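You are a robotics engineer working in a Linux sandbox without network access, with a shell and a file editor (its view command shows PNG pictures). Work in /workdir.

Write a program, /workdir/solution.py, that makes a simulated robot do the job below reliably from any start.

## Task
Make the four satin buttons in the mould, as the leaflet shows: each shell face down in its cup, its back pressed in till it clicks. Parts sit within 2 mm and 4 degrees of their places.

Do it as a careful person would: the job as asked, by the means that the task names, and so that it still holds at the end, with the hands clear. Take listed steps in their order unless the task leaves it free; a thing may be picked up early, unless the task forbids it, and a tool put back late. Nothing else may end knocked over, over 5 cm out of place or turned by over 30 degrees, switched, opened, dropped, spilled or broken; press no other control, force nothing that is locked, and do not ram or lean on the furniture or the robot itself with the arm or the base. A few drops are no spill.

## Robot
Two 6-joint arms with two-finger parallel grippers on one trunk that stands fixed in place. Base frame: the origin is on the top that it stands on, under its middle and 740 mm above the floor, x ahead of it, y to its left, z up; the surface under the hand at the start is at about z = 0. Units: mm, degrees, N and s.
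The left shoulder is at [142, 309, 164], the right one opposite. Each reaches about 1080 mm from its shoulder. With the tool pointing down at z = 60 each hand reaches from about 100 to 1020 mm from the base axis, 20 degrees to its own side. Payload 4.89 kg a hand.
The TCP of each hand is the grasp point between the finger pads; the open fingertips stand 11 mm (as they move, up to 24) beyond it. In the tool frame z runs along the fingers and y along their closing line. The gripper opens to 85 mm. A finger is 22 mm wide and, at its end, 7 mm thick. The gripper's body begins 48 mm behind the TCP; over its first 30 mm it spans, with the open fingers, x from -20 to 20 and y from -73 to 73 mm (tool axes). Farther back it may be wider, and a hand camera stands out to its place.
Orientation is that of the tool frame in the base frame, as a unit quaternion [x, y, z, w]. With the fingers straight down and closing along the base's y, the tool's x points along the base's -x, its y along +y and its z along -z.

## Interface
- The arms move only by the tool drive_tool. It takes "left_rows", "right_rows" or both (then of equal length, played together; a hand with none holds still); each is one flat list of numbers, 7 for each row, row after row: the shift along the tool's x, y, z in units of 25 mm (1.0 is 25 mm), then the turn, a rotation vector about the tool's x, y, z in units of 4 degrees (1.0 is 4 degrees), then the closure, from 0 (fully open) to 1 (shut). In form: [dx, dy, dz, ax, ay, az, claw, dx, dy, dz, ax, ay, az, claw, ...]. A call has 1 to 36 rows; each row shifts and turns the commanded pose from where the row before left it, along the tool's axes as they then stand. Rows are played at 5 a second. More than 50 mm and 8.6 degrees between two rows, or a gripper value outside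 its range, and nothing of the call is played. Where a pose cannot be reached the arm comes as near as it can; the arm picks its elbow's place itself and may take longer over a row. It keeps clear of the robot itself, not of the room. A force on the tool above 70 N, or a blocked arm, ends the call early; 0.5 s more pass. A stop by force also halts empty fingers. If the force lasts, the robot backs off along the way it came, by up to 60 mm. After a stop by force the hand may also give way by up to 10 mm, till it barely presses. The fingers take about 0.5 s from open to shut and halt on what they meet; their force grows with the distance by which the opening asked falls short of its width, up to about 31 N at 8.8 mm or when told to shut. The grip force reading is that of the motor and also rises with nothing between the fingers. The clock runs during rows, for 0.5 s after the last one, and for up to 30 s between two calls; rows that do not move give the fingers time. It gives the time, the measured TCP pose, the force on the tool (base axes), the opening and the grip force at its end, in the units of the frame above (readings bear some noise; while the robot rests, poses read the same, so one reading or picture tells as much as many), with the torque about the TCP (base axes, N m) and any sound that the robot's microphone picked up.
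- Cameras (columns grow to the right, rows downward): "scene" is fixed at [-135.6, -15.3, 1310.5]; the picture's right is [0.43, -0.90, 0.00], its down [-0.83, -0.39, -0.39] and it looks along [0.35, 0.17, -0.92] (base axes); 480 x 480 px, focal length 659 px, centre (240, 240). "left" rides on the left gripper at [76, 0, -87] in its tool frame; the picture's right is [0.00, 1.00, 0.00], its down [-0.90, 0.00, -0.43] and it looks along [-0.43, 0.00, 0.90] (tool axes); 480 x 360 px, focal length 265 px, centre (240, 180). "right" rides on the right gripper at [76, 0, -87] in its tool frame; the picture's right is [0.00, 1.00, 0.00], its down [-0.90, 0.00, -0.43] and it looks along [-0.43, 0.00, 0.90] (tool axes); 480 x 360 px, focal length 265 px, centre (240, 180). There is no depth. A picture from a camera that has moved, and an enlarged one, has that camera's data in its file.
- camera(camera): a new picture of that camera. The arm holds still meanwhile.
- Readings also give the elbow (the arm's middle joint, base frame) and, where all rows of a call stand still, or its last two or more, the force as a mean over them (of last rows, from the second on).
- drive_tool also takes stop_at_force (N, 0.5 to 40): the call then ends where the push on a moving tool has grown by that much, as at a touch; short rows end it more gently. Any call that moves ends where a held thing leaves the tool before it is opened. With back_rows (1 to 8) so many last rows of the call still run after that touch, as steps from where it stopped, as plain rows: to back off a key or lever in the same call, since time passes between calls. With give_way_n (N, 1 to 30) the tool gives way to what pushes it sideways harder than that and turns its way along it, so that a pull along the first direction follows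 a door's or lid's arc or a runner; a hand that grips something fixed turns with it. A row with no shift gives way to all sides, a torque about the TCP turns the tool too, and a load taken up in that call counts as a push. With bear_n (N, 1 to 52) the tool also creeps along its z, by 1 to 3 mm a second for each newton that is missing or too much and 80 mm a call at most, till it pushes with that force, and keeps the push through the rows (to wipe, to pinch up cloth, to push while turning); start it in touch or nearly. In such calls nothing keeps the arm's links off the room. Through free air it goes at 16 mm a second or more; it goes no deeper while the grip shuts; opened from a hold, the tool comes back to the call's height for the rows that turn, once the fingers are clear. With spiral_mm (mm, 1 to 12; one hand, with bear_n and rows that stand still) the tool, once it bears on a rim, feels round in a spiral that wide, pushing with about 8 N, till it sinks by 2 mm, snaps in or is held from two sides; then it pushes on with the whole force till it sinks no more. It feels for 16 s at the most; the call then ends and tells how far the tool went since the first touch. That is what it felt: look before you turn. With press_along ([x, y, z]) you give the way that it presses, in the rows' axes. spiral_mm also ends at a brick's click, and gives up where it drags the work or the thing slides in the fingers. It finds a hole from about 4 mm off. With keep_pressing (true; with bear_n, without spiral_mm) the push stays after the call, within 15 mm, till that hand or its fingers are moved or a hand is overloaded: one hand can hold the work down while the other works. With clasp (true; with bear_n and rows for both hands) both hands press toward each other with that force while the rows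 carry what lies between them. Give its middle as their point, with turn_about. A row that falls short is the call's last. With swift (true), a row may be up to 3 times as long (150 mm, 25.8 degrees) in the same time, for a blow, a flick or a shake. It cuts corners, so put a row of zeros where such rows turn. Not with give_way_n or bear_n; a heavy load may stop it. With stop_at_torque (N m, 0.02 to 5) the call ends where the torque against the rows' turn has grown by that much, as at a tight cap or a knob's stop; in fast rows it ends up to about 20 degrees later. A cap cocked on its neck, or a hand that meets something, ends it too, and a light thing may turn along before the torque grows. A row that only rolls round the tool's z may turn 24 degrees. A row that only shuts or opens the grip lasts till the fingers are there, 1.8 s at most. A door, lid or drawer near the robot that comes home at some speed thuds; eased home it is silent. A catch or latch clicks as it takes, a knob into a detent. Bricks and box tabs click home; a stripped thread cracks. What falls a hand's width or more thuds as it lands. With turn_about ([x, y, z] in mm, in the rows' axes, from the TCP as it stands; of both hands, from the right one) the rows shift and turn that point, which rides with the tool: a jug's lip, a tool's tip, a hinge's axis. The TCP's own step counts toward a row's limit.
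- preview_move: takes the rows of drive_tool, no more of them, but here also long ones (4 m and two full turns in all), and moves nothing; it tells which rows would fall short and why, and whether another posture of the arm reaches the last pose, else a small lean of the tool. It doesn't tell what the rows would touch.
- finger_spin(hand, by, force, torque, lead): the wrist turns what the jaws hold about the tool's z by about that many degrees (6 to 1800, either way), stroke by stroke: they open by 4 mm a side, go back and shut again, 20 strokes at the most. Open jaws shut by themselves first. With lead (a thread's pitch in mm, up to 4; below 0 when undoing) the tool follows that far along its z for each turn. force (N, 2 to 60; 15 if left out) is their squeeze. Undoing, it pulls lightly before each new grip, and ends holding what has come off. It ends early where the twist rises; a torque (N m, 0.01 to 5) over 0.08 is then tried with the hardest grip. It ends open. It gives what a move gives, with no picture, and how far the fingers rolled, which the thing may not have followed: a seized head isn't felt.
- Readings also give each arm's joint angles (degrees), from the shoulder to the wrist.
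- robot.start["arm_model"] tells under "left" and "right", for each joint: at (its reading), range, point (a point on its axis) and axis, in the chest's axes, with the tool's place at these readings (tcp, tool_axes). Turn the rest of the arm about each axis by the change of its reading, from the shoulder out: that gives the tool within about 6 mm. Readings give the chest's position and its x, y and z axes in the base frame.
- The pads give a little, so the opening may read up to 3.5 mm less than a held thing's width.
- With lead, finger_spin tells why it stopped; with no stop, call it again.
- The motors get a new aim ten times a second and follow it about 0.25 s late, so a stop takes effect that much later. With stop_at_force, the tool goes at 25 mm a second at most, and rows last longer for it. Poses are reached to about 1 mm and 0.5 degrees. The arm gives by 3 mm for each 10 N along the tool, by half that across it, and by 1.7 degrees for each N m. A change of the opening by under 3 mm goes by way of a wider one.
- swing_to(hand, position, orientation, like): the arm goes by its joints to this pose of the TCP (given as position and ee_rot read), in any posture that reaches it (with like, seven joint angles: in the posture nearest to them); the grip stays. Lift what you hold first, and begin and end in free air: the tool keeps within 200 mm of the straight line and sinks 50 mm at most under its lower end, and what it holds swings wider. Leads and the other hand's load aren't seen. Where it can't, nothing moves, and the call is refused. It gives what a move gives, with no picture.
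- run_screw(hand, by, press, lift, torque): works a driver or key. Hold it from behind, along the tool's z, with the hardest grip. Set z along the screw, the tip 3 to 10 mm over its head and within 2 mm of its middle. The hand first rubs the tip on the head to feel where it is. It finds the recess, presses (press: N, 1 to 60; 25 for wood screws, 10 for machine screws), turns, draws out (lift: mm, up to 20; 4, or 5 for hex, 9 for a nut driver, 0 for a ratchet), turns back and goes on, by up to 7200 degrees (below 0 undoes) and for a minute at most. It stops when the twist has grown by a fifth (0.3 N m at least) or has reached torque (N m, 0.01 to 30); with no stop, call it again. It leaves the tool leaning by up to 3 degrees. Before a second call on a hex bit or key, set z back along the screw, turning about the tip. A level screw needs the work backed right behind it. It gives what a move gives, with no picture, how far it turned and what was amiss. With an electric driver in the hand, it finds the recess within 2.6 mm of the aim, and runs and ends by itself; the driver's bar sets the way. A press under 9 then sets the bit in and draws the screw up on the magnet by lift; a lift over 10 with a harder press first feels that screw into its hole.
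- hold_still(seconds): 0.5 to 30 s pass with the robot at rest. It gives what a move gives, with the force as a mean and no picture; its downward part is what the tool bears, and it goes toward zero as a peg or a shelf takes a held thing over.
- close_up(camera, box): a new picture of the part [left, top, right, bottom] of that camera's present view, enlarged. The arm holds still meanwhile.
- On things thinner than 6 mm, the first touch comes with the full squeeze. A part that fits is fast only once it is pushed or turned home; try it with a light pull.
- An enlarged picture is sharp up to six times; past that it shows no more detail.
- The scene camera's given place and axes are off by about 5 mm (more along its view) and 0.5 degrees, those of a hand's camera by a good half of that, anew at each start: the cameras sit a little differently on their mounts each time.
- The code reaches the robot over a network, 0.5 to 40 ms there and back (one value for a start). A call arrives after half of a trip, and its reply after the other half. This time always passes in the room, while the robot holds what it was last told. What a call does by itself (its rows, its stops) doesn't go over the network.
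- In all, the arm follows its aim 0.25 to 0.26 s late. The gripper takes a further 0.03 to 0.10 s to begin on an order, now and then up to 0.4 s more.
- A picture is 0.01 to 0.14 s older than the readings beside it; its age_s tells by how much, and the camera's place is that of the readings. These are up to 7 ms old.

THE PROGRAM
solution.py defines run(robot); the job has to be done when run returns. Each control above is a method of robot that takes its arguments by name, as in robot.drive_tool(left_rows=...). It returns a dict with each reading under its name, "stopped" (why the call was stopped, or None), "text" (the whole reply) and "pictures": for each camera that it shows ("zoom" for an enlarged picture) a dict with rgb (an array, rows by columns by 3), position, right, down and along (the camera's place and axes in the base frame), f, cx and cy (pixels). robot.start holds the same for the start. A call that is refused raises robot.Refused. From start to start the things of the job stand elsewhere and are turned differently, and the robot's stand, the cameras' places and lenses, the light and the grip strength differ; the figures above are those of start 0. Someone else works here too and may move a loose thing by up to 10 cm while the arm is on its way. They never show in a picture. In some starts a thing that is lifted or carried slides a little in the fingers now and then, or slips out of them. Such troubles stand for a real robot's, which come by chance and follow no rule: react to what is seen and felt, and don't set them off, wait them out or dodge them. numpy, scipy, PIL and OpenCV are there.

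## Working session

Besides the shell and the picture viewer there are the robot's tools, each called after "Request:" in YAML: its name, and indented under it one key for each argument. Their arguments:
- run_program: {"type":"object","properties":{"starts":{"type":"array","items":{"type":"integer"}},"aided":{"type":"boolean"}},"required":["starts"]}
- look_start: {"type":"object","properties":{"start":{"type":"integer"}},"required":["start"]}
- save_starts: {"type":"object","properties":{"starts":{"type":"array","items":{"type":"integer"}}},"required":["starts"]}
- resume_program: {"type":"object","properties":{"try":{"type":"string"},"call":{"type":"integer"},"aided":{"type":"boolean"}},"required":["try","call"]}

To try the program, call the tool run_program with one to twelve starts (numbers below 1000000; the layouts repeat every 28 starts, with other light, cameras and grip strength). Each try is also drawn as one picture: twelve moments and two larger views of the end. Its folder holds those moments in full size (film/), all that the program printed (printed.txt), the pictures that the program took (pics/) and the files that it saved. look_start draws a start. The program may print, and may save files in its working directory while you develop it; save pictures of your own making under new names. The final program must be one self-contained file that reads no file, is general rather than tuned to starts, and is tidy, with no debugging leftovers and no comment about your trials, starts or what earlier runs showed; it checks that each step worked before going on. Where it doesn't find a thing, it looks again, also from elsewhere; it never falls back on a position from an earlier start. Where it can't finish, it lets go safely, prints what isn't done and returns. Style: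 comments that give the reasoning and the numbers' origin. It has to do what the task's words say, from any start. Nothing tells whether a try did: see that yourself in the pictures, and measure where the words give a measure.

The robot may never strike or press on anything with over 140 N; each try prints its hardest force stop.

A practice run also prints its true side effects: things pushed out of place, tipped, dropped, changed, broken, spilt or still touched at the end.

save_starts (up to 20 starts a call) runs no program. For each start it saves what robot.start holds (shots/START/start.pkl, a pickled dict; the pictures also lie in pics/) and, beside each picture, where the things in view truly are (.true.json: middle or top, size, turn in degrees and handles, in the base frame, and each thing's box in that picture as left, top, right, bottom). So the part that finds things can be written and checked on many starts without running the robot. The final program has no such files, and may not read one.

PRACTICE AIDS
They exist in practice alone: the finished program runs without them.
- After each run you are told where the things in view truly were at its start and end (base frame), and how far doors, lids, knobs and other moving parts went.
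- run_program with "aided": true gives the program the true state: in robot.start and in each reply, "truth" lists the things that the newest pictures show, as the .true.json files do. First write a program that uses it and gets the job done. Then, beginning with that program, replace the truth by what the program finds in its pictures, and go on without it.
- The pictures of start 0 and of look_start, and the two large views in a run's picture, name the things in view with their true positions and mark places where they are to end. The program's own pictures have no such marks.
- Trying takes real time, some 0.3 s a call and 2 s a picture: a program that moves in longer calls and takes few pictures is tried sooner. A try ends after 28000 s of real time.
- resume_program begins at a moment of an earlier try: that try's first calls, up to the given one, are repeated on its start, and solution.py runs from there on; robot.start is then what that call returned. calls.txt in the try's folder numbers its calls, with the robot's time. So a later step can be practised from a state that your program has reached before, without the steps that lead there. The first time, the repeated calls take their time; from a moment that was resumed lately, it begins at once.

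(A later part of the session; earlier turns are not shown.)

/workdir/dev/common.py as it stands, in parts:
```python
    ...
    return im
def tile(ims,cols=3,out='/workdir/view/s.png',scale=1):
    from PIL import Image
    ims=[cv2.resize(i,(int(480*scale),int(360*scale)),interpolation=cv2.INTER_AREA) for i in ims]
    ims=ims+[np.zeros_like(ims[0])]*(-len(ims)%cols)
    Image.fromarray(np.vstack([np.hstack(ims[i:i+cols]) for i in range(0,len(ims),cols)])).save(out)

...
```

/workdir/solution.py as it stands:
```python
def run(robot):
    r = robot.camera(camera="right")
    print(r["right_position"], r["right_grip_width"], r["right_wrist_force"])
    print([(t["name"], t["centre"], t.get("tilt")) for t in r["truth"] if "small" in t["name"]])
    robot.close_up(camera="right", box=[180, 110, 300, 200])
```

Request:
resume_program:
  try: "044_start211"
  call: 272
  aided: true

```text
start 211: the program crashed; ended at 301 s after 1 calls; force stops 0; side effects: bt back2 is still touched; picture: runs/046_start211/film.png
truly, at the start (base frame, mm): large satin button shell middle [217.0, 188.0, 6.0], turned -74.0 degrees; large satin button shell middle [175.0, 58.0, 6.0], turned 69.0 degrees; small satin button shell middle [368.0, 356.0, 6.0], turned -102.0 degrees; small satin button shell middle [195.0, 251.0, 6.0], turned -21.0 degrees; large button back middle [367.0, -3.0, 7.0], turned -114.0 degrees; large button back middle [137.0, 166.0, 7.0], turned 77.0 degrees; small button back middle [285.0, -38.0, 7.0], turned 17.0 degrees; small button back middle [243.0, 45.0, 7.0], turned 26.0 degrees; leaflet middle [512.0, 173.0, 133.0], turned -90.0 degrees; flap template middle [300.0, -145.0, 11.0], turned -178.0 degrees; cloth weight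 middle [480.0, -265.0, 15.0], turned 90.0 degrees; gold cuff button middle [595.0, 685.0, 6.0], turned 90.0 degrees; black ostrich plume middle [448.0, 722.0, 6.0], turned -178.0 degrees; black ostrich plume middle [526.0, 722.0, 6.0], turned 179.0 degrees; collar template middle [315.0, -250.0, 11.0], turned 2.0 degrees; white ostrich plume middle [378.0, 722.0, 6.0], turned 177.0 degrees
truly, at the end (base frame, mm): large satin button shell middle [310.0, 196.0, 24.0], turned -75.0 degrees; large satin button shell middle [310.0, 260.0, 24.0], turned 69.0 degrees; small satin button shell middle [310.0, 84.0, 24.0], turned -99.0 degrees; small satin button shell middle [310.0, 138.0, 24.0], turned -23.0 degrees; large button back middle [310.0, 260.0, 32.0], turned -110.0 degrees; large button back middle [310.0, 196.0, 32.0], turned 77.0 degrees; small button back middle [311.0, 84.0, 41.0], turned 17.0 degrees; small button back middle [310.0, 138.0, 32.0], turned 25.0 degrees; leaflet middle [512.0, 173.0, 133.0], turned -90.0 degrees; flap template middle [300.0, -145.0, 11.0], turned -178.0 degrees; collar template middle [315.0, -250.0, 11.0], turned 2.0 degrees
Traceback (most recent call last):
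  File "solution.py", line 3, in run
    print(r["right_position"], r["right_grip_width"], r["right_wrist_force"])
          ~^^^^^^^^^^^^^^^^^^
KeyError: 'right_position'
```

```bash
cd /workdir; cp final_v1.py solution.py
```

```text
(no output)
```

```bash
cd /workdir; cat > solution.py <<'E'
def run(robot):
    r = robot.start
    print(r["right_position"], r["right_grip_width"], r["right_wrist_force"])
    r = robot.camera(camera="right")
    print([(t["name"], t["centre"], t.get("tilt")) for t in r["truth"] if "small button back" in t["name"]])
E
```

```text
(no output)
```

Request:
resume_program:
  try: "044_start211"
  call: 272
  aided: true

```text
start 211: the program ran to its end; ended at 301 s after 1 calls; force stops 0; side effects: bt back2 is still touched; picture: runs/047_start211/film.png
truly, at the start (base frame, mm): large satin button shell middle [217.0, 188.0, 6.0], turned -74.0 degrees; large satin button shell middle [175.0, 58.0, 6.0], turned 69.0 degrees; small satin button shell middle [368.0, 356.0, 6.0], turned -102.0 degrees; small satin button shell middle [195.0, 251.0, 6.0], turned -21.0 degrees; large button back middle [367.0, -3.0, 7.0], turned -114.0 degrees; large button back middle [137.0, 166.0, 7.0], turned 77.0 degrees; small button back middle [285.0, -38.0, 7.0], turned 17.0 degrees; small button back middle [243.0, 45.0, 7.0], turned 26.0 degrees; leaflet middle [512.0, 173.0, 133.0], turned -90.0 degrees; flap template middle [300.0, -145.0, 11.0], turned -178.0 degrees; cloth weight middle [480.0, -265.0, 15.0], turned 90.0 degrees; gold cuff button middle [595.0, 685.0, 6.0], turned 90.0 degrees; black ostrich plume middle [448.0, 722.0, 6.0], turned -178.0 degrees; black ostrich plume middle [526.0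, 722.0, 6.0], turned 179.0 degrees; collar template middle [315.0, -250.0, 11.0], turned 2.0 degrees; white ostrich plume middle [378.0, 722.0, 6.0], turned 177.0 degrees
truly, at the end (base frame, mm): large satin button shell middle [310.0, 196.0, 24.0], turned -75.0 degrees; large satin button shell middle [310.0, 260.0, 24.0], turned 69.0 degrees; small satin button shell middle [310.0, 84.0, 24.0], turned -99.0 degrees; small satin button shell middle [310.0, 138.0, 24.0], turned -23.0 degrees; large button back middle [310.0, 260.0, 32.0], turned -110.0 degrees; large button back middle [310.0, 196.0, 32.0], turned 77.0 degrees; small button back middle [311.0, 84.0, 41.0], turned 17.0 degrees; small button back middle [310.0, 138.0, 32.0], turned 25.0 degrees; leaflet middle [512.0, 173.0, 133.0], turned -90.0 degrees; flap template middle [300.0, -145.0, 11.0], turned -178.0 degrees; collar template middle [315.0, -250.0, 11.0], turned 2.0 degrees
[310.3, 83.5, 66.5] 11.5 [-0.5, 0.4, 0.2]
[('small button back', [311.0, 84.0, 41.0], 0), ('small button back', [310.0, 138.0, 32.0], 0)]
```

Request:
resume_program:
  try: "044_start211"
  call: 268
  aided: true

```text
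start 211: the program ran to its end; ended at 297 s after 1 calls; force stops 0; side effects: bt back2 is still touched; picture: runs/048_start211/film.png
truly, at the start (base frame, mm): large satin button shell middle [217.0, 188.0, 6.0], turned -74.0 degrees; large satin button shell middle [175.0, 58.0, 6.0], turned 69.0 degrees; small satin button shell middle [368.0, 356.0, 6.0], turned -102.0 degrees; small satin button shell middle [195.0, 251.0, 6.0], turned -21.0 degrees; large button back middle [367.0, -3.0, 7.0], turned -114.0 degrees; large button back middle [137.0, 166.0, 7.0], turned 77.0 degrees; small button back middle [285.0, -38.0, 7.0], turned 17.0 degrees; small button back middle [243.0, 45.0, 7.0], turned 26.0 degrees; leaflet middle [512.0, 173.0, 133.0], turned -90.0 degrees; flap template middle [300.0, -145.0, 11.0], turned -178.0 degrees; cloth weight middle [480.0, -265.0, 15.0], turned 90.0 degrees; gold cuff button middle [595.0, 685.0, 6.0], turned 90.0 degrees; black ostrich plume middle [448.0, 722.0, 6.0], turned -178.0 degrees; black ostrich plume middle [526.0, 722.0, 6.0], turned 179.0 degrees; collar template middle [315.0, -250.0, 11.0], turned 2.0 degrees; white ostrich plume middle [378.0, 722.0, 6.0], turned 177.0 degrees
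truly, at the end (base frame, mm): large satin button shell middle [310.0, 196.0, 24.0], turned -75.0 degrees; large satin button shell middle [310.0, 260.0, 24.0], turned 69.0 degrees; small satin button shell middle [310.0, 84.0, 24.0], turned -99.0 degrees; small satin button shell middle [310.0, 138.0, 24.0], turned -23.0 degrees; large button back middle [310.0, 260.0, 32.0], turned -110.0 degrees; large button back middle [310.0, 196.0, 32.0], turned 77.0 degrees; small button back middle [285.0, -38.0, 7.0], turned 16.0 degrees; small button back middle [310.0, 138.0, 32.0], turned 25.0 degrees; flap template middle [300.0, -145.0, 11.0], turned -178.0 degrees; collar template middle [315.0, -250.0, 11.0], turned 2.0 degrees; cloth weight middle [480.0, -265.0, 15.0], turned 90.0 degrees; leaflet middle [512.0, 173.0, 133.0], turned -90.0 degrees
[284.3, -38.0, 29.8] 11.5 [-0.5, 0.4, 0.6]
[('small button back', [285.0, -38.0, 7.0], 1), ('small button back', [310.0, 138.0, 32.0], 0)]
```

```bash
cd /workdir; cp final_v1.py solution.py; cmp solution.py runs/044_start211/solution.py && echo same
```

```text
same
```

Request:
run_program:
  starts: [212,213,214,215,216,217,218,219,220,221,222,223]

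```text
start 212: the program ran to its end; ended at 376 s after 338 calls; force stops 0; side effects: none; picture: runs/049_start212/film.png
truly, at the start (base frame, mm): large satin button shell middle [322.0, 285.0, 6.0], turned 65.0 degrees; small satin button shell middle [268.0, 351.0, 6.0], turned 174.0 degrees; small satin button shell middle [263.0, -111.0, 6.0], turned -61.0 degrees; large button back middle [40.0, 156.0, 7.0], turned 7.0 degrees; large button back middle [95.0, -15.0, 7.0], turned 46.0 degrees; small button back middle [174.0, 71.0, 7.0], turned 140.0 degrees; small button back middle [311.0, -44.0, 7.0], turned 54.0 degrees; leaflet middle [516.0, 154.0, 133.0], turned -93.0 degrees; black ostrich plume middle [476.0, 672.0, 6.0], turned 179.0 degrees; black ostrich plume middle [398.0, 672.0, 6.0], turned -178.0 degrees; gold cuff button middle [545.0, 635.0, 6.0], turned 90.0 degrees; white ostrich plume middle [328.0, 672.0, 6.0], turned 177.0 degrees; leaflet middle [641.0, 930.0, 149.0], turned -90.0 degrees; flap template middle [250.0, -195.0, 11.0], turned -178.0 degrees
truly, at the end (base frame, mm): large satin button shell middle [260.0, 210.0, 24.0], turned 65.0 degrees; large satin button shell middle [260.0, 146.0, 24.0], turned -121.0 degrees; small satin button shell middle [260.0, 34.0, 24.0], turned 172.0 degrees; small satin button shell middle [260.0, 88.0, 24.0], turned -60.0 degrees; large button back middle [260.0, 146.0, 32.0], turned 5.0 degrees; large button back middle [260.0, 210.0, 32.0], turned 46.0 degrees; small button back middle [260.0, 34.0, 32.0], turned 140.0 degrees; small button back middle [260.0, 88.0, 32.0], turned 50.0 degrees; leaflet middle [516.0, 154.0, 133.0], turned -93.0 degrees
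Four buttons are made.

start 213: the program ran to its end; ended at 378 s after 334 calls; force stops 0; side effects: none; picture: runs/049_start213/film.png
truly, at the start (base frame, mm): large satin button shell middle [387.0, 124.0, 6.0], turned 85.0 degrees; large satin button shell middle [372.0, -166.0, 6.0], turned -32.0 degrees; small satin button shell middle [372.0, 31.0, 6.0], turned -160.0 degrees; small satin button shell middle [192.0, -65.0, 6.0], turned 109.0 degrees; large button back middle [246.0, -77.0, 7.0], turned 84.0 degrees; large button back middle [358.0, 289.0, 7.0], turned -156.0 degrees; small button back middle [356.0, -75.0, 7.0], turned 152.0 degrees; leaflet middle [541.0, 104.0, 133.0], turned -86.0 degrees; cloth weight middle [480.0, -365.0, 15.0], turned 90.0 degrees; flap template middle [300.0, -245.0, 11.0], turned -178.0 degrees; cloth weight middle [480.0, -440.0, 15.0], turned 90.0 degrees; collar template middle [315.0, -350.0, 11.0], turned 2.0 degrees
truly, at the end (base frame, mm): large satin button shell middle [310.0, 96.0, 24.0], turned 76.0 degrees; large satin button shell middle [310.0, 160.0, 24.0], turned -33.0 degrees; small satin button shell middle [310.0, -16.0, 24.0], turned 159.0 degrees; small satin button shell middle [310.0, 38.0, 24.0], turned 106.0 degrees; large button back middle [310.0, 160.0, 32.0], turned 84.0 degrees; large button back middle [310.0, 96.0, 32.0], turned -156.0 degrees; small button back middle [310.0, 38.0, 32.0], turned 156.0 degrees; small button back middle [310.0, -16.0, 32.0], turned 170.0 degrees; leaflet middle [541.0, 104.0, 133.0], turned -86.0 degrees
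Four buttons are made.

start 214: the program ran to its end; ended at 412 s after 368 calls; force stops 0; side effects: none; picture: runs/049_start214/film.png
truly, at the start (base frame, mm): large satin button shell middle [188.0, 345.0, 6.0], turned 59.0 degrees; large satin button shell middle [129.0, 69.0, 6.0], turned 142.0 degrees; small satin button shell middle [115.0, 237.0, 6.0], turned -76.0 degrees; small satin button shell middle [149.0, -145.0, 6.0], turned 172.0 degrees; large button back middle [405.0, 158.0, 7.0], turned -49.0 degrees; large button back middle [349.0, 341.0, 7.0], turned -64.0 degrees; small button back middle [144.0, -33.0, 7.0], turned -146.0 degrees; small button back middle [221.0, 280.0, 7.0], turned 122.0 degrees; leaflet middle [559.0, 72.0, 133.0], turned -92.0 degrees; white ostrich plume middle [378.0, 672.0, 6.0], turned 177.0 degrees; black ostrich plume middle [448.0, 672.0, 6.0], turned -178.0 degrees; black ostrich plume middle [526.0, 672.0, 6.0], turned 179.0 degrees; gold cuff button middle [595.0, 635.0, 6.0], turned 90.0 degrees; leaflet middle [691.0, 930.0, 149.0], turned -90.0 degrees; flap template middle [300.0, -195.0, 11.0], turned -178.0 degrees
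truly, at the end (base frame, mm): large satin button shell middle [310.0, 146.0, 24.0], turned 58.0 degrees; large satin button shell middle [310.0, 210.0, 24.0], turned 148.0 degrees; small satin button shell middle [310.0, 34.0, 24.0], turned -76.0 degrees; small satin button shell middle [310.0, 88.0, 24.0], turned -178.0 degrees; large button back middle [310.0, 210.0, 32.0], turned -50.0 degrees; large button back middle [310.0, 146.0, 32.0], turned -65.0 degrees; small button back middle [310.0, 88.0, 32.0], turned -148.0 degrees; small button back middle [310.0, 34.0, 32.0], turned 122.0 degrees; leaflet middle [559.0, 72.0, 133.0], turned -92.0 degrees
Trouble: a small shell did not lie ready where it had been seen
Four buttons are made.

start 215: the program ran to its end; ended at 392 s after 355 calls; force stops 0; side effects: none; picture: runs/049_start215/film.png
truly, at the start (base frame, mm): large satin button shell middle [182.0, 79.0, 6.0], turned -91.0 degrees; large satin button shell middle [205.0, 175.0, 6.0], turned -105.0 degrees; small satin button shell middle [308.0, 335.0, 6.0], turned 61.0 degrees; small satin button shell middle [385.0, 64.0, 6.0], turned 76.0 degrees; large button back middle [253.0, -55.0, 7.0], turned 35.0 degrees; large button back middle [379.0, 147.0, 7.0], turned -93.0 degrees; small button back middle [145.0, 1.0, 7.0], turned 149.0 degrees; small button back middle [266.0, 11.0, 7.0], turned -27.0 degrees; leaflet middle [565.0, 119.0, 133.0], turned -103.0 degrees; flap template middle [300.0, -145.0, 11.0], turned -178.0 degrees; cloth weight middle [480.0, -265.0, 15.0], turned 90.0 degrees; white ostrich plume middle [378.0, 722.0, 6.0], turned 177.0 degrees; black ostrich plume middle [448.0,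 722.0, 6.0], turned -178.0 degrees; collar template middle [315.0, -250.0, 11.0], turned 2.0 degrees; black ostrich plume middle [526.0, 722.0, 6.0], turned 179.0 degrees; gold cuff button middle [595.0, 685.0, 6.0], turned 90.0 degrees
truly, at the end (base frame, mm): large satin button shell middle [310.0, 196.0, 24.0], turned -94.0 degrees; large satin button shell middle [310.0, 260.0, 24.0], turned -102.0 degrees; small satin button shell middle [310.0, 138.0, 24.0], turned 59.0 degrees; small satin button shell middle [310.0, 84.0, 24.0], turned 81.0 degrees; large button back middle [310.0, 260.0, 32.0], turned 33.0 degrees; large button back middle [310.0, 196.0, 32.0], turned -92.0 degrees; small button back middle [310.0, 138.0, 32.0], turned 149.0 degrees; small button back middle [310.0, 84.0, 32.0], turned -24.0 degrees; leaflet middle [565.0, 119.0, 133.0], turned -103.0 degrees
Trouble: a large shell did not lie ready where it had been seen
Four buttons are made.

start 216: the program ran to its end; ended at 369 s after 332 calls; force stops 0; side effects: none; picture: runs/049_start216/film.png
truly, at the start (base frame, mm): large satin button shell middle [403.0, 230.0, 6.0], turned 147.0 degrees; large satin button shell middle [231.0, 54.0, 6.0], turned -105.0 degrees; small satin button shell middle [198.0, 175.0, 6.0], turned -72.0 degrees; small satin button shell middle [131.0, 137.0, 6.0], turned -121.0 degrees; large button back middle [322.0, -91.0, 7.0], turned -64.0 degrees; large button back middle [207.0, -46.0, 7.0], turned 93.0 degrees; small button back middle [155.0, 48.0, 7.0], turned -132.0 degrees; small button back middle [411.0, 133.0, 7.0], turned -56.0 degrees; leaflet middle [546.0, 143.0, 133.0], turned -91.0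 degrees; gold cuff button middle [595.0, 585.0, 6.0], turned 90.0 degrees; black ostrich plume middle [526.0, 622.0, 6.0], turned 179.0 degrees; black ostrich plume middle [448.0, 622.0, 6.0], turned -178.0 degrees; white ostrich plume middle [378.0, 622.0, 6.0], turned 177.0 degrees
truly, at the end (base frame, mm): large satin button shell middle [310.0, 160.0, 24.0], turned 162.0 degrees; large satin button shell middle [310.0, 96.0, 24.0], turned -103.0 degrees; small satin button shell middle [310.0, -16.0, 24.0], turned -72.0 degrees; small satin button shell middle [310.0, 38.0, 24.0], turned -115.0 degrees; large button back middle [310.0, 160.0, 32.0], turned -66.0 degrees; large button back middle [310.0, 96.0, 32.0], turned 96.0 degrees; small button back middle [310.0, 38.0, 32.0], turned -131.0 degrees; small button back middle [310.0, -16.0, 32.0], turned -61.0 degrees; leaflet middle [546.0, 143.0, 133.0], turned -91.0 degrees
Four buttons are made.

start 217: the program ran to its end; ended at 409 s after 382 calls; force stops 0; side effects: none; picture: runs/049_start217/film.png
truly, at the start (base frame, mm): large satin button shell middle [325.0, 361.0, 6.0], turned 24.0 degrees; large satin button shell middle [226.0, 82.0, 6.0], turned 85.0 degrees; small satin button shell middle [228.0, 261.0, 6.0], turned -31.0 degrees; small satin button shell middle [372.0, 165.0, 6.0], turned -147.0 degrees; large button back middle [163.0, 98.0, 7.0], turned -44.0 degrees; large button back middle [180.0, 183.0, 7.0], turned 21.0 degrees; small button back middle [224.0, -1.0, 7.0], turned -48.0 degrees; small button back middle [380.0, 15.0, 7.0], turned 5.0 degrees; leaflet middle [547.0, 80.0, 133.0], turned -82.0 degrees; white ostrich plume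 middle [378.0, 672.0, 6.0], turned 177.0 degrees; black ostrich plume middle [448.0, 672.0, 6.0], turned -178.0 degrees; black ostrich plume middle [526.0, 672.0, 6.0], turned 179.0 degrees; gold cuff button middle [595.0, 635.0, 6.0], turned 90.0 degrees; flap template middle [300.0, -195.0, 11.0], turned -178.0 degrees
truly, at the end (base frame, mm): large satin button shell middle [310.0, 146.0, 24.0], turned 22.0 degrees; large satin button shell middle [310.0, 210.0, 24.0], turned 82.0 degrees; small satin button shell middle [310.0, 88.0, 24.0], turned -31.0 degrees; small satin button shell middle [310.0, 34.0, 24.0], turned -103.0 degrees; large button back middle [310.0, 210.0, 32.0], turned -46.0 degrees; large button back middle [310.0, 146.0, 32.0], turned 28.0 degrees; small button back middle [310.0, 34.0, 32.0], turned -47.0 degrees; small button back middle [310.0, 88.0, 32.0], turned 7.0 degrees; leaflet middle [547.0, 80.0, 133.0], turned -82.0 degrees
Trouble: a large shell did not lie ready where it had been seen
Trouble: the right hand's move was stopped in row 6 (right hand): the held thing left the tool
Four buttons are made.

start 218: the program ran to its end; ended at 398 s after 350 calls; force stops 0; side effects: none; picture: runs/049_start218/film.png
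truly, at the start (base frame, mm): large satin button shell middle [388.0, 160.0, 6.0], turned 34.0 degrees; large satin button shell middle [281.0, -130.0, 6.0], turned -79.0 degrees; small satin button shell middle [302.0, 228.0, 6.0], turned 156.0 degrees; large button back middle [181.0, 160.0, 7.0], turned 63.0 degrees; large button back middle [360.0, 283.0, 7.0], turned -92.0 degrees; small button back middle [154.0, -35.0, 7.0], turned 152.0 degrees; small button back middle [179.0, 17.0, 7.0], turned -41.0 degrees; leaflet middle [548.0, 86.0, 133.0], turned -96.0 degrees; black ostrich plume middle [448.0, 622.0, 6.0], turned -178.0 degrees; black ostrich plume middle [526.0, 622.0, 6.0], turned 179.0 degrees; white ostrich plume middle [378.0, 622.0, 6.0], turned 177.0 degrees; gold cuff button middle [595.0, 585.0, 6.0], turned 90.0 degrees; flap template middle [300.0, -245.0, 11.0], turned -178.0 degrees
truly, at the end (base frame, mm): large satin button shell middle [310.0, 160.0, 24.0], turned 38.0 degrees; large satin button shell middle [310.0, 96.0, 24.0], turned -77.0 degrees; small satin button shell middle [310.0, -16.0, 24.0], turned 159.0 degrees; small satin button shell middle [310.0, 38.0, 24.0], turned -13.0 degrees; large button back middle [310.0, 160.0, 32.0], turned 64.0 degrees; large button back middle [310.0, 96.0, 32.0], turned -94.0 degrees; small button back middle [310.0, 38.0, 32.0], turned 154.0 degrees; small button back middle [310.0, -16.0, 32.0], turned -48.0 degrees; leaflet middle [548.0, 86.0, 133.0], turned -96.0 degrees
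Trouble: the right hand's move was stopped in row 6 (right hand): the held thing left the tool
Four buttons are made.

start 219: the program ran to its end; ended at 381 s after 340 calls; force stops 0; side effects: none; picture: runs/049_start219/film.png
truly, at the start (base frame, mm): large satin button shell middle [287.0, 333.0, 6.0], turned 147.0 degrees; large satin button shell middle [216.0, 146.0, 6.0], turned 178.0 degrees; small satin button shell middle [280.0, 241.0, 6.0], turned 23.0 degrees; small satin button shell middle [113.0, 187.0, 6.0], turned -170.0 degrees; large button back middle [368.0, -71.0, 7.0], turned -48.0 degrees; large button back middle [275.0, 397.0, 7.0], turned 102.0 degrees; small button back middle [170.0, 17.0, 7.0], turned 147.0 degrees; small button back middle [58.0, 151.0, 7.0], turned 151.0 degrees; leaflet middle [528.0, 76.0, 133.0], turned -94.0 degrees; black ostrich plume middle [448.0, 622.0, 6.0], turned -178.0 degrees; white ostrich plume middle [378.0, 622.0, 6.0], turned 177.0 degrees; black ostrich plume middle [526.0, 622.0, 6.0], turned 179.0 degrees; gold cuff button middle [595.0, 585.0, 6.0], turned 90.0 degrees; flap template middle [300.0, -245.0, 11.0], turned -178.0 degrees
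truly, at the end (base frame, mm): large satin button shell middle [310.0, 96.0, 24.0], turned 148.0 degrees; large satin button shell middle [310.0, 160.0, 24.0], turned 177.0 degrees; small satin button shell middle [310.0, 38.0, 24.0], turned 20.0 degrees; small satin button shell middle [310.0, -16.0, 24.0], turned -169.0 degrees; large button back middle [310.0, 160.0, 32.0], turned -49.0 degrees; large button back middle [310.0, 96.0, 32.0], turned 80.0 degrees; small button back middle [310.0, 38.0, 32.0], turned 147.0 degrees; small button back middle [310.0, -16.0, 32.0], turned 153.0 degrees; leaflet middle [528.0, 76.0, 133.0], turned -94.0 degrees
Four buttons are made.

start 220: the program ran to its end; ended at 397 s after 350 calls; force stops 0; side effects: none; picture: runs/049_start220/film.png
truly, at the start (base frame, mm): large satin button shell middle [336.0, 373.0, 6.0], turned -8.0 degrees; small satin button shell middle [308.0, 475.0, 6.0], turned 133.0 degrees; large button back middle [258.0, -52.0, 7.0], turned 173.0 degrees; large button back middle [371.0, 238.0, 7.0], turned 110.0 degrees; small button back middle [198.0, 46.0, 7.0], turned -37.0 degrees; small button back middle [139.0, -36.0, 7.0], turned -165.0 degrees; leaflet middle [563.0, 160.0, 133.0], turned -83.0 degrees; black ostrich plume middle [448.0, 722.0, 6.0], turned -178.0 degrees; white ostrich plume middle [378.0, 722.0, 6.0], turned 177.0 degrees; black ostrich plume middle [526.0, 722.0, 6.0], turned 179.0 degrees; gold cuff button middle [595.0, 685.0, 6.0], turned 90.0 degrees; flap template middle [300.0, -145.0, 11.0], turned -178.0 degrees
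truly, at the end (base frame, mm): large satin button shell middle [310.0, 196.0, 24.0], turned -8.0 degrees; large satin button shell middle [310.0, 260.0, 24.0], turned -32.0 degrees; small satin button shell middle [310.0, 84.0, 24.0], turned 132.0 degrees; small satin button shell middle [310.0, 138.0, 24.0], turned 108.0 degrees; large button back middle [310.0, 260.0, 32.0], turned 173.0 degrees; large button back middle [310.0, 196.0, 32.0], turned 113.0 degrees; small button back middle [310.0, 84.0, 32.0], turned -39.0 degrees; small button back middle [310.0, 138.0, 32.0], turned -172.0 degrees; leaflet middle [624.0, -535.0, 133.0], turned -90.0 degrees; cloth weight middle [480.0, -490.0, 15.0], turned 90.0 degrees; cloth weight middle [480.0, -415.0, 15.0], turned 90.0 degrees; leaflet middle [563.0, 160.0, 133.0], turned -83.0 degrees; cloth weight middle [480.0, -340.0, 15.0], turned 90.0 degrees
Four buttons are made.

start 221: the program ran to its end; ended at 382 s after 332 calls; force stops 0; side effects: none; picture: runs/049_start221/film.png
truly, at the start (base frame, mm): large satin button shell middle [382.0, 201.0, 6.0], turned 31.0 degrees; large satin button shell middle [487.0, -108.0, 6.0], turned -169.0 degrees; small satin button shell middle [392.0, -59.0, 6.0], turned -68.0 degrees; small satin button shell middle [158.0, -130.0, 6.0], turned -101.0 degrees; large button back middle [235.0, 122.0, 7.0], turned -44.0 degrees; large button back middle [133.0, -13.0, 7.0], turned -66.0 degrees; small button back middle [202.0, 60.0, 7.0], turned 94.0 degrees; small button back middle [212.0, -8.0, 7.0], turned -79.0 degrees; gold cuff button middle [595.0, 585.0, 6.0], turned 90.0 degrees; black ostrich plume middle [526.0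, 622.0, 6.0], turned 179.0 degrees; leaflet middle [557.0, 163.0, 133.0], turned -84.0 degrees; black ostrich plume middle [448.0, 622.0, 6.0], turned -178.0 degrees; white ostrich plume middle [378.0, 622.0, 6.0], turned 177.0 degrees; cloth weight middle [480.0, -365.0, 15.0], turned 90.0 degrees; flap template middle [300.0, -245.0, 11.0], turned -178.0 degrees
truly, at the end (base frame, mm): large satin button shell middle [310.0, 96.0, 24.0], turned 31.0 degrees; large satin button shell middle [310.0, 160.0, 24.0], turned -167.0 degrees; small satin button shell middle [310.0, -16.0, 24.0], turned -70.0 degrees; small satin button shell middle [310.0, 38.0, 24.0], turned -100.0 degrees; large button back middle [310.0, 160.0, 32.0], turned -41.0 degrees; large button back middle [310.0, 96.0, 32.0], turned -82.0 degrees; small button back middle [310.0, -16.0, 32.0], turned 96.0 degrees; small button back middle [310.0, 38.0, 32.0], turned -84.0 degrees; leaflet middle [557.0, 163.0, 133.0], turned -84.0 degrees
Four buttons are made.

start 222: the program ran to its end; ended at 384 s after 340 calls; force stops 0; side effects: none; picture: runs/049_start222/film.png
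truly, at the start (base frame, mm): large satin button shell middle [90.0, 68.0, 6.0], turned -137.0 degrees; large satin button shell middle [155.0, 257.0, 6.0], turned 67.0 degrees; small satin button shell middle [393.0, -90.0, 6.0], turned -162.0 degrees; small satin button shell middle [179.0, -11.0, 6.0], turned -91.0 degrees; large button back middle [217.0, -147.0, 7.0], turned 46.0 degrees; large button back middle [172.0, 105.0, 7.0], turned -30.0 degrees; small button back middle [130.0, -15.0, 7.0], turned -78.0 degrees; small button back middle [133.0, -113.0, 7.0], turned 66.0 degrees; leaflet middle [476.0, 188.0, 133.0], turned -86.0 degrees; cloth weight middle [480.0, -365.0, 15.0], turned 90.0 degrees; cloth weight middle [480.0, -440.0, 15.0], turned 90.0 degrees; leaflet middle [624.0, -635.0, 133.0], turned -90.0 degrees; collar template middle [315.0, -350.0, 11.0], turned 2.0 degrees; flap template middle [300.0, -245.0, 11.0], turned -178.0 degrees
truly, at the end (base frame, mm): large satin button shell middle [310.0, 96.0, 24.0], turned -140.0 degrees; large satin button shell middle [310.0, 160.0, 24.0], turned 69.0 degrees; small satin button shell middle [310.0, -16.0, 24.0], turned -160.0 degrees; small satin button shell middle [310.0, 38.0, 24.0], turned -99.0 degrees; large button back middle [310.0, 160.0, 32.0], turned 48.0 degrees; large button back middle [310.0, 96.0, 32.0], turned -31.0 degrees; small button back middle [310.0, 38.0, 32.0], turned -82.0 degrees; small button back middle [310.0, -16.0, 32.0], turned 69.0 degrees; leaflet middle [476.0, 188.0, 133.0], turned -86.0 degrees
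Four buttons are made.

start 223: the program ran to its end; ended at 400 s after 367 calls; force stops 0; side effects: none; picture: runs/049_start223/film.png
truly, at the start (base frame, mm): large satin button shell middle [406.0, 290.0, 6.0], turned -3.0 degrees; large satin button shell middle [106.0, 63.0, 6.0], turned 34.0 degrees; small satin button shell middle [409.0, 55.0, 6.0], turned 16.0 degrees; small satin button shell middle [257.0, 244.0, 6.0], turned 84.0 degrees; large button back middle [108.0, -65.0, 7.0], turned -27.0 degrees; large button back middle [141.0, 129.0, 7.0], turned 176.0 degrees; small button back middle [390.0, -55.0, 7.0], turned 137.0 degrees; small button back middle [230.0, 142.0, 7.0], turned -157.0 degrees; leaflet middle [553.0, 52.0, 133.0], turned -88.0 degrees; gold cuff button middle [595.0, 585.0, 6.0], turned 90.0 degrees; black ostrich plume middle [526.0, 622.0, 6.0], turned 179.0 degrees; black ostrich plume middle [448.0, 622.0, 6.0], turned -178.0 degrees; cloth weight middle [480.0, -365.0, 15.0], turned 90.0 degrees; flap template middle [300.0, -245.0, 11.0], turned -178.0 degrees
truly, at the end (base frame, mm): large satin button shell middle [310.0, 96.0, 24.0], turned 5.0 degrees; large satin button shell middle [310.0, 160.0, 24.0], turned 33.0 degrees; small satin button shell middle [310.0, -16.0, 24.0], turned 25.0 degrees; small satin button shell middle [310.0, 38.0, 24.0], turned 84.0 degrees; large button back middle [310.0, 160.0, 32.0], turned -26.0 degrees; large button back middle [310.0, 96.0, 32.0], turned 178.0 degrees; small button back middle [310.0, -16.0, 32.0], turned 134.0 degrees; small button back middle [310.0, 38.0, 32.0], turned -159.0 degrees; leaflet middle [553.0, 52.0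, 133.0], turned -88.0 degrees
Trouble: a large shell did not lie ready where it had been seen
Four buttons are made.
```

Request:
run_program:
  starts: [224,225,226,227]

```text
start 224: the program ran to its end; ended at 393 s after 344 calls; force stops 0; side effects: none; picture: runs/050_start224/film.png
truly, at the start (base frame, mm): large satin button shell middle [95.0, 177.0, 6.0], turned -109.0 degrees; large satin button shell middle [163.0, 323.0, 6.0], turned 40.0 degrees; small satin button shell middle [225.0, -16.0, 6.0], turned -20.0 degrees; small satin button shell middle [366.0, 242.0, 6.0], turned -96.0 degrees; large button back middle [354.0, 349.0, 7.0], turned -138.0 degrees; small button back middle [237.0, 39.0, 7.0], turned -41.0 degrees; black ostrich plume middle [448.0, 672.0, 6.0], turned -178.0 degrees; black ostrich plume middle [526.0, 672.0, 6.0], turned 179.0 degrees; gold cuff button middle [595.0, 635.0, 6.0], turned 90.0 degrees; white ostrich plume middle [378.0, 672.0, 6.0], turned 177.0 degrees; leaflet middle [522.0, 208.0, 133.0], turned -93.0 degrees; flap template middle [300.0, -195.0, 11.0], turned -178.0 degrees; leaflet middle [691.0, 930.0, 149.0], turned -90.0 degrees
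truly, at the end (base frame, mm): large satin button shell middle [310.0, 146.0, 24.0], turned -111.0 degrees; large satin button shell middle [310.0, 210.0, 24.0], turned 37.0 degrees; small satin button shell middle [310.0, 88.0, 24.0], turned -19.0 degrees; small satin button shell middle [310.0, 34.0, 24.0], turned -76.0 degrees; large button back middle [310.0, 146.0, 32.0], turned -27.0 degrees; large button back middle [310.0, 210.0, 32.0], turned -141.0 degrees; small button back middle [310.0, 34.0, 32.0], turned -74.0 degrees; small button back middle [310.0, 88.0, 32.0], turned -43.0 degrees; leaflet middle [522.0, 208.0, 133.0], turned -93.0 degrees
Four buttons are made.

start 225: the program ran to its end; ended at 409 s after 375 calls; force stops 0; side effects: none; picture: runs/050_start225/film.png
truly, at the start (base frame, mm): large satin button shell middle [220.0, 292.0, 6.0], turned 165.0 degrees; large satin button shell middle [148.0, 165.0, 6.0], turned -71.0 degrees; small satin button shell middle [393.0, 445.0, 6.0], turned 39.0 degrees; small satin button shell middle [195.0, 61.0, 6.0], turned -66.0 degrees; large button back middle [215.0, -50.0, 7.0], turned -76.0 degrees; large button back middle [399.0, 108.0, 7.0], turned 125.0 degrees; small button back middle [347.0, -42.0, 7.0], turned -129.0 degrees; small button back middle [342.0, -108.0, 7.0], turned -151.0 degrees; black ostrich plume middle [448.0, 672.0, 6.0], turned -178.0 degrees; white ostrich plume middle [378.0, 672.0, 6.0], turned 177.0 degrees; leaflet middle [544.0, 67.0, 133.0], turned -92.0 degrees; black ostrich plume middle [526.0, 672.0, 6.0], turned 179.0 degrees; gold cuff button middle [595.0, 635.0, 6.0], turned 90.0 degrees; flap template middle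 [300.0, -195.0, 11.0], turned -178.0 degrees; leaflet middle [691.0, 930.0, 149.0], turned -90.0 degrees
truly, at the end (base frame, mm): large satin button shell middle [310.0, 146.0, 24.0], turned 166.0 degrees; large satin button shell middle [310.0, 210.0, 24.0], turned -70.0 degrees; small satin button shell middle [310.0, 34.0, 24.0], turned 37.0 degrees; small satin button shell middle [310.0, 88.0, 24.0], turned -67.0 degrees; large button back middle [310.0, 210.0, 32.0], turned -78.0 degrees; large button back middle [310.0, 146.0, 32.0], turned 125.0 degrees; small button back middle [310.0, 34.0, 32.0], turned -131.0 degrees; small button back middle [310.0, 88.0, 32.0], turned -148.0 degrees; leaflet middle [624.0, -585.0, 133.0], turned -90.0 degrees; cloth weight middle [480.0, -540.0, 15.0], turned 90.0 degrees; cloth weight middle [480.0, -465.0, 15.0], turned 90.0 degrees; leaflet middle [544.0, 67.0, 133.0], turned -92.0 degrees; cloth weight middle [480.0, -390.0, 15.0], turned 90.0 degrees; cloth weight middle [480.0, -315.0, 15.0], turned 90.0 degrees
Trouble: a large shell did not lie ready where it had been seen
Four buttons are made.

start 226: the program ran to its end; ended at 460 s after 428 calls; force stops 0; side effects: none; picture: runs/050_start226/film.png
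truly, at the start (base frame, mm): large satin button shell middle [180.0, 139.0, 6.0], turned 28.0 degrees; large satin button shell middle [386.0, -130.0, 6.0], turned 169.0 degrees; small satin button shell middle [371.0, 70.0, 6.0], turned -4.0 degrees; small satin button shell middle [406.0, 358.0, 6.0], turned 36.0 degrees; large button back middle [326.0, -140.0, 7.0], turned -159.0 degrees; large button back middle [375.0, 3.0, 7.0], turned 162.0 degrees; small button back middle [100.0, -9.0, 7.0], turned 85.0 degrees; small button back middle [302.0, 245.0, 7.0], turned -62.0 degrees; gold cuff button middle [595.0, 585.0, 6.0], turned 90.0 degrees; black ostrich plume middle [526.0, 622.0, 6.0], turned 179.0 degrees; leaflet middle [547.0, 106.0, 133.0], turned -93.0 degrees; cloth weight middle [480.0, -365.0, 15.0], turned 90.0 degrees; flap template middle [300.0, -245.0, 11.0], turned -178.0 degrees; cloth weight middle [480.0, -440.0, 15.0], turned 90.0 degrees; collar template middle [315.0, -350.0, 11.0], turned 2.0 degrees
truly, at the end (base frame, mm): large satin button shell middle [310.0, 96.0, 24.0], turned 22.0 degrees; large satin button shell middle [310.0, 160.0, 24.0], turned 171.0 degrees; small satin button shell middle [310.0, 38.0, 24.0], turned 42.0 degrees; small satin button shell middle [310.0, -16.0, 24.0], turned 35.0 degrees; large button back middle [310.0, 160.0, 32.0], turned -162.0 degrees; large button back middle [310.0, 96.0, 32.0], turned 158.0 degrees; small button back middle [310.0, 38.0, 32.0], turned 97.0 degrees; small button back middle [310.0, -16.0, 32.0], turned -64.0 degrees; leaflet middle [547.0, 106.0, 133.0], turned -93.0 degrees
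Trouble: a large shell did not lie ready where it had been seen
Trouble: a small back did not lie ready where it had been seen
Four buttons are made.

start 227: the program ran to its end; ended at 394 s after 360 calls; force stops 0; side effects: none; picture: runs/050_start227/film.png
truly, at the start (base frame, mm): large satin button shell middle [146.0, 91.0, 6.0], turned -70.0 degrees; large satin button shell middle [229.0, -108.0, 6.0], turned 34.0 degrees; small satin button shell middle [247.0, 196.0, 6.0], turned 39.0 degrees; small satin button shell middle [102.0, -8.0, 6.0], turned -84.0 degrees; large button back middle [436.0, -182.0, 7.0], turned 5.0 degrees; large button back middle [376.0, 39.0, 7.0], turned -136.0 degrees; small button back middle [388.0, -103.0, 7.0], turned 134.0 degrees; small button back middle [275.0, 284.0, 7.0], turned -175.0 degrees; leaflet middle [562.0, 135.0, 133.0], turned -79.0 degrees; cloth weight middle [480.0, -365.0, 15.0], turned 90.0 degrees; flap template middle [300.0, -245.0, 11.0], turned -178.0 degrees; cloth weight middle [480.0, -440.0, 15.0], turned 90.0 degrees; collar template middle [315.0, -350.0, 11.0], turned 2.0 degrees
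truly, at the end (base frame, mm): large satin button shell middle [310.0, 96.0, 24.0], turned -71.0 degrees; large satin button shell middle [310.0, 160.0, 24.0], turned 30.0 degrees; small satin button shell middle [310.0, -16.0, 24.0], turned 34.0 degrees; small satin button shell middle [310.0, 38.0, 24.0], turned -85.0 degrees; large button back middle [310.0, 160.0, 32.0], turned 2.0 degrees; large button back middle [310.0, 96.0, 32.0], turned -138.0 degrees; small button back middle [310.0, 38.0, 32.0], turned 124.0 degrees; small button back middle [310.0, -16.0, 32.0], turned -177.0 degrees; leaflet middle [562.0, 135.0, 133.0], turned -79.0 degrees
Trouble: a large shell did not lie ready where it had been seen
Four buttons are made.
```

```bash
cd /workdir; python3 - <<'E'
import sys; sys.path.insert(0,'dev')
from common import *
from PIL import Image
rows=[]
for d in sorted(glob.glob('runs/049_*')+glob.glob('runs/050_*'))[-10:]:
    fs=sorted(glob.glob(d+'/pics/*_zoom.png'),key=lambda f:int(os.path.basename(f).split('_')[0]))[-4:]
    ims=[cv2.resize(np.array(Image.open(f).convert('RGB'))[20:300,100:380],(150,150),interpolation=cv2.INTER_AREA) for f in fs]
    r=np.hstack(ims); cv2.putText(r,d[-3:],(3,14),0,0.5,(255,255,0),1); rows.append(r)
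Image.fromarray(np.vstack([np.hstack(rows[i:i+2]) for i in range(0,10,2)])).save('view/s.png')
E
```

```text
(no output)
```

View /workdir/view/s.png

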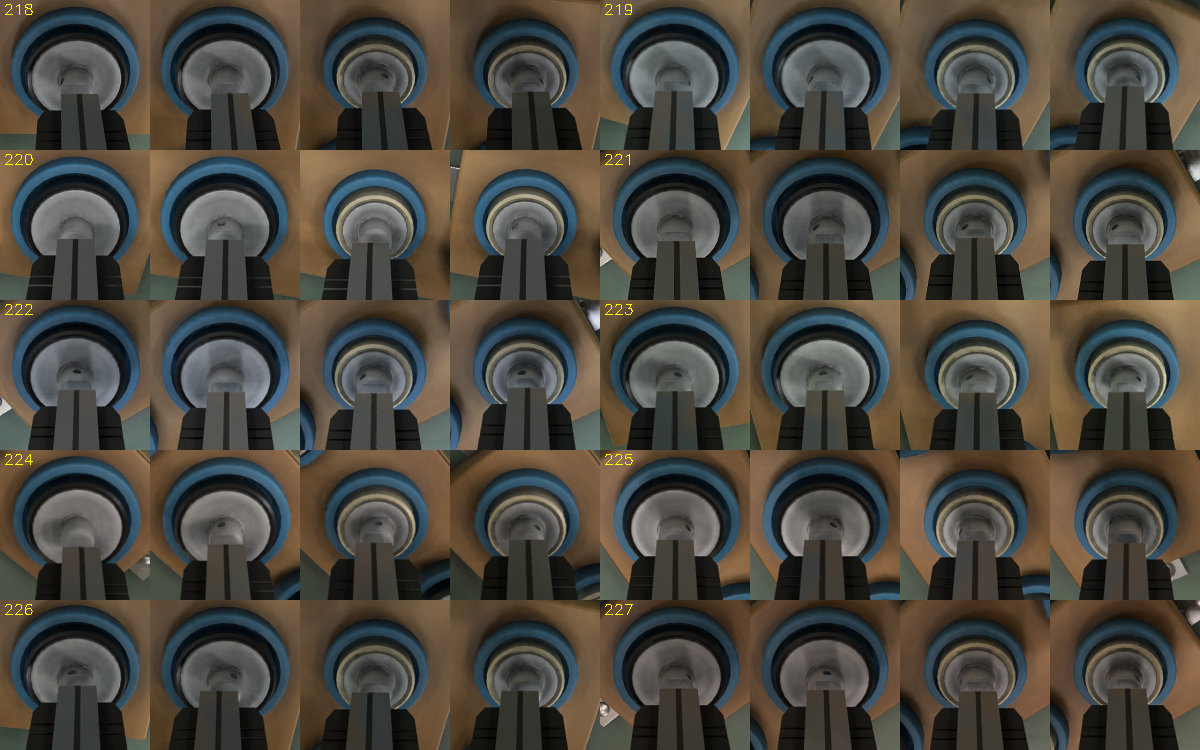

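```bash
cd /workdir; python3 - <<'E'
import sys; sys.path.insert(0,'dev')
from common import *
from PIL import Image
# the zooms that precede each renewed overview
for d in sorted(glob.glob('runs/044_*')+glob.glob('runs/049_*')+glob.glob('runs/050_*')):
    pr=[l for l in open(d+'/printed.txt') if 'Trouble' in l]
    if not pr: continue
    fs=sorted(glob.glob(d+'/pics/*.png'),key=lambda f:int(os.path.basename(f).split('_')[0]))
    print(d[-3:],len(pr),' '.join(os.path.basename(f)[:3]+os.path.basename(f)[4] for f in fs[3:]) if d.endswith('226') else '')
E
```

```text
201 1 
205 1 
208 1 
209 1 
211 1 
214 1 
215 1 
217 2 
218 1 
223 1 
225 1 
226 2 010r 013r 017r 020r 024r 028r 031r 035r 036z 037z 038z 039z 040z 041z 042z 043z 046z 048z 053z 056r 057z 058z 059z 060z 061z 062z 066r 067z 068z 069z 072r 073z 077z 079z 092z 111z 114z 116z 130z 147z 150z 152z 165z 182z 185z 188z 201z 217z 220z 222z 253z 256z 258z 290z 293z 296z 299z 302z 346r 347z 348z 349z 352r 353z 357z 359z 389z 392z 394z 424z 434z 446z 458z 470z
227 1 
```

```bash
cd /workdir; python3 - <<'E'
import sys; sys.path.insert(0,'dev')
from common import *
from PIL import Image
ims=[]
def add(f,t):
    im=np.array(Image.open(f).convert('RGB')); cv2.putText(im,t,(3,30),0,1.0,(255,255,0),2); ims.append(im)
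for n in ('048','053','293','296','299','302'): add(f'runs/050_start226/pics/{n}_zoom.png','226 '+n)
for d in sorted(glob.glob('runs/044_*')+glob.glob('runs/049_*')+glob.glob('runs/050_*')):
    if 'lie ready' not in open(d+'/printed.txt').read() or d.endswith('226'): continue
    fs=sorted(glob.glob(d+'/pics/*.png'),key=lambda f:int(os.path.basename(f).split('_')[0]))[3:]
    z=['zoom' in f for f in fs]
    # first renewed overview after the work has begun: a plain picture more than 3 calls after a run of zooms with a move between
    n=[int(os.path.basename(f).split('_')[0]) for f in fs]
    k=[i for i in range(10,len(fs)) if not z[i] and z[i-1] and z[i-2] and n[i-1]-n[i-2]>=3]
    add(fs[k[0]-1],d[-3:]+' '+str(n[k[0]-1]))
tile(ims,5,scale=0.5)
E
```

```text
(no output)
```

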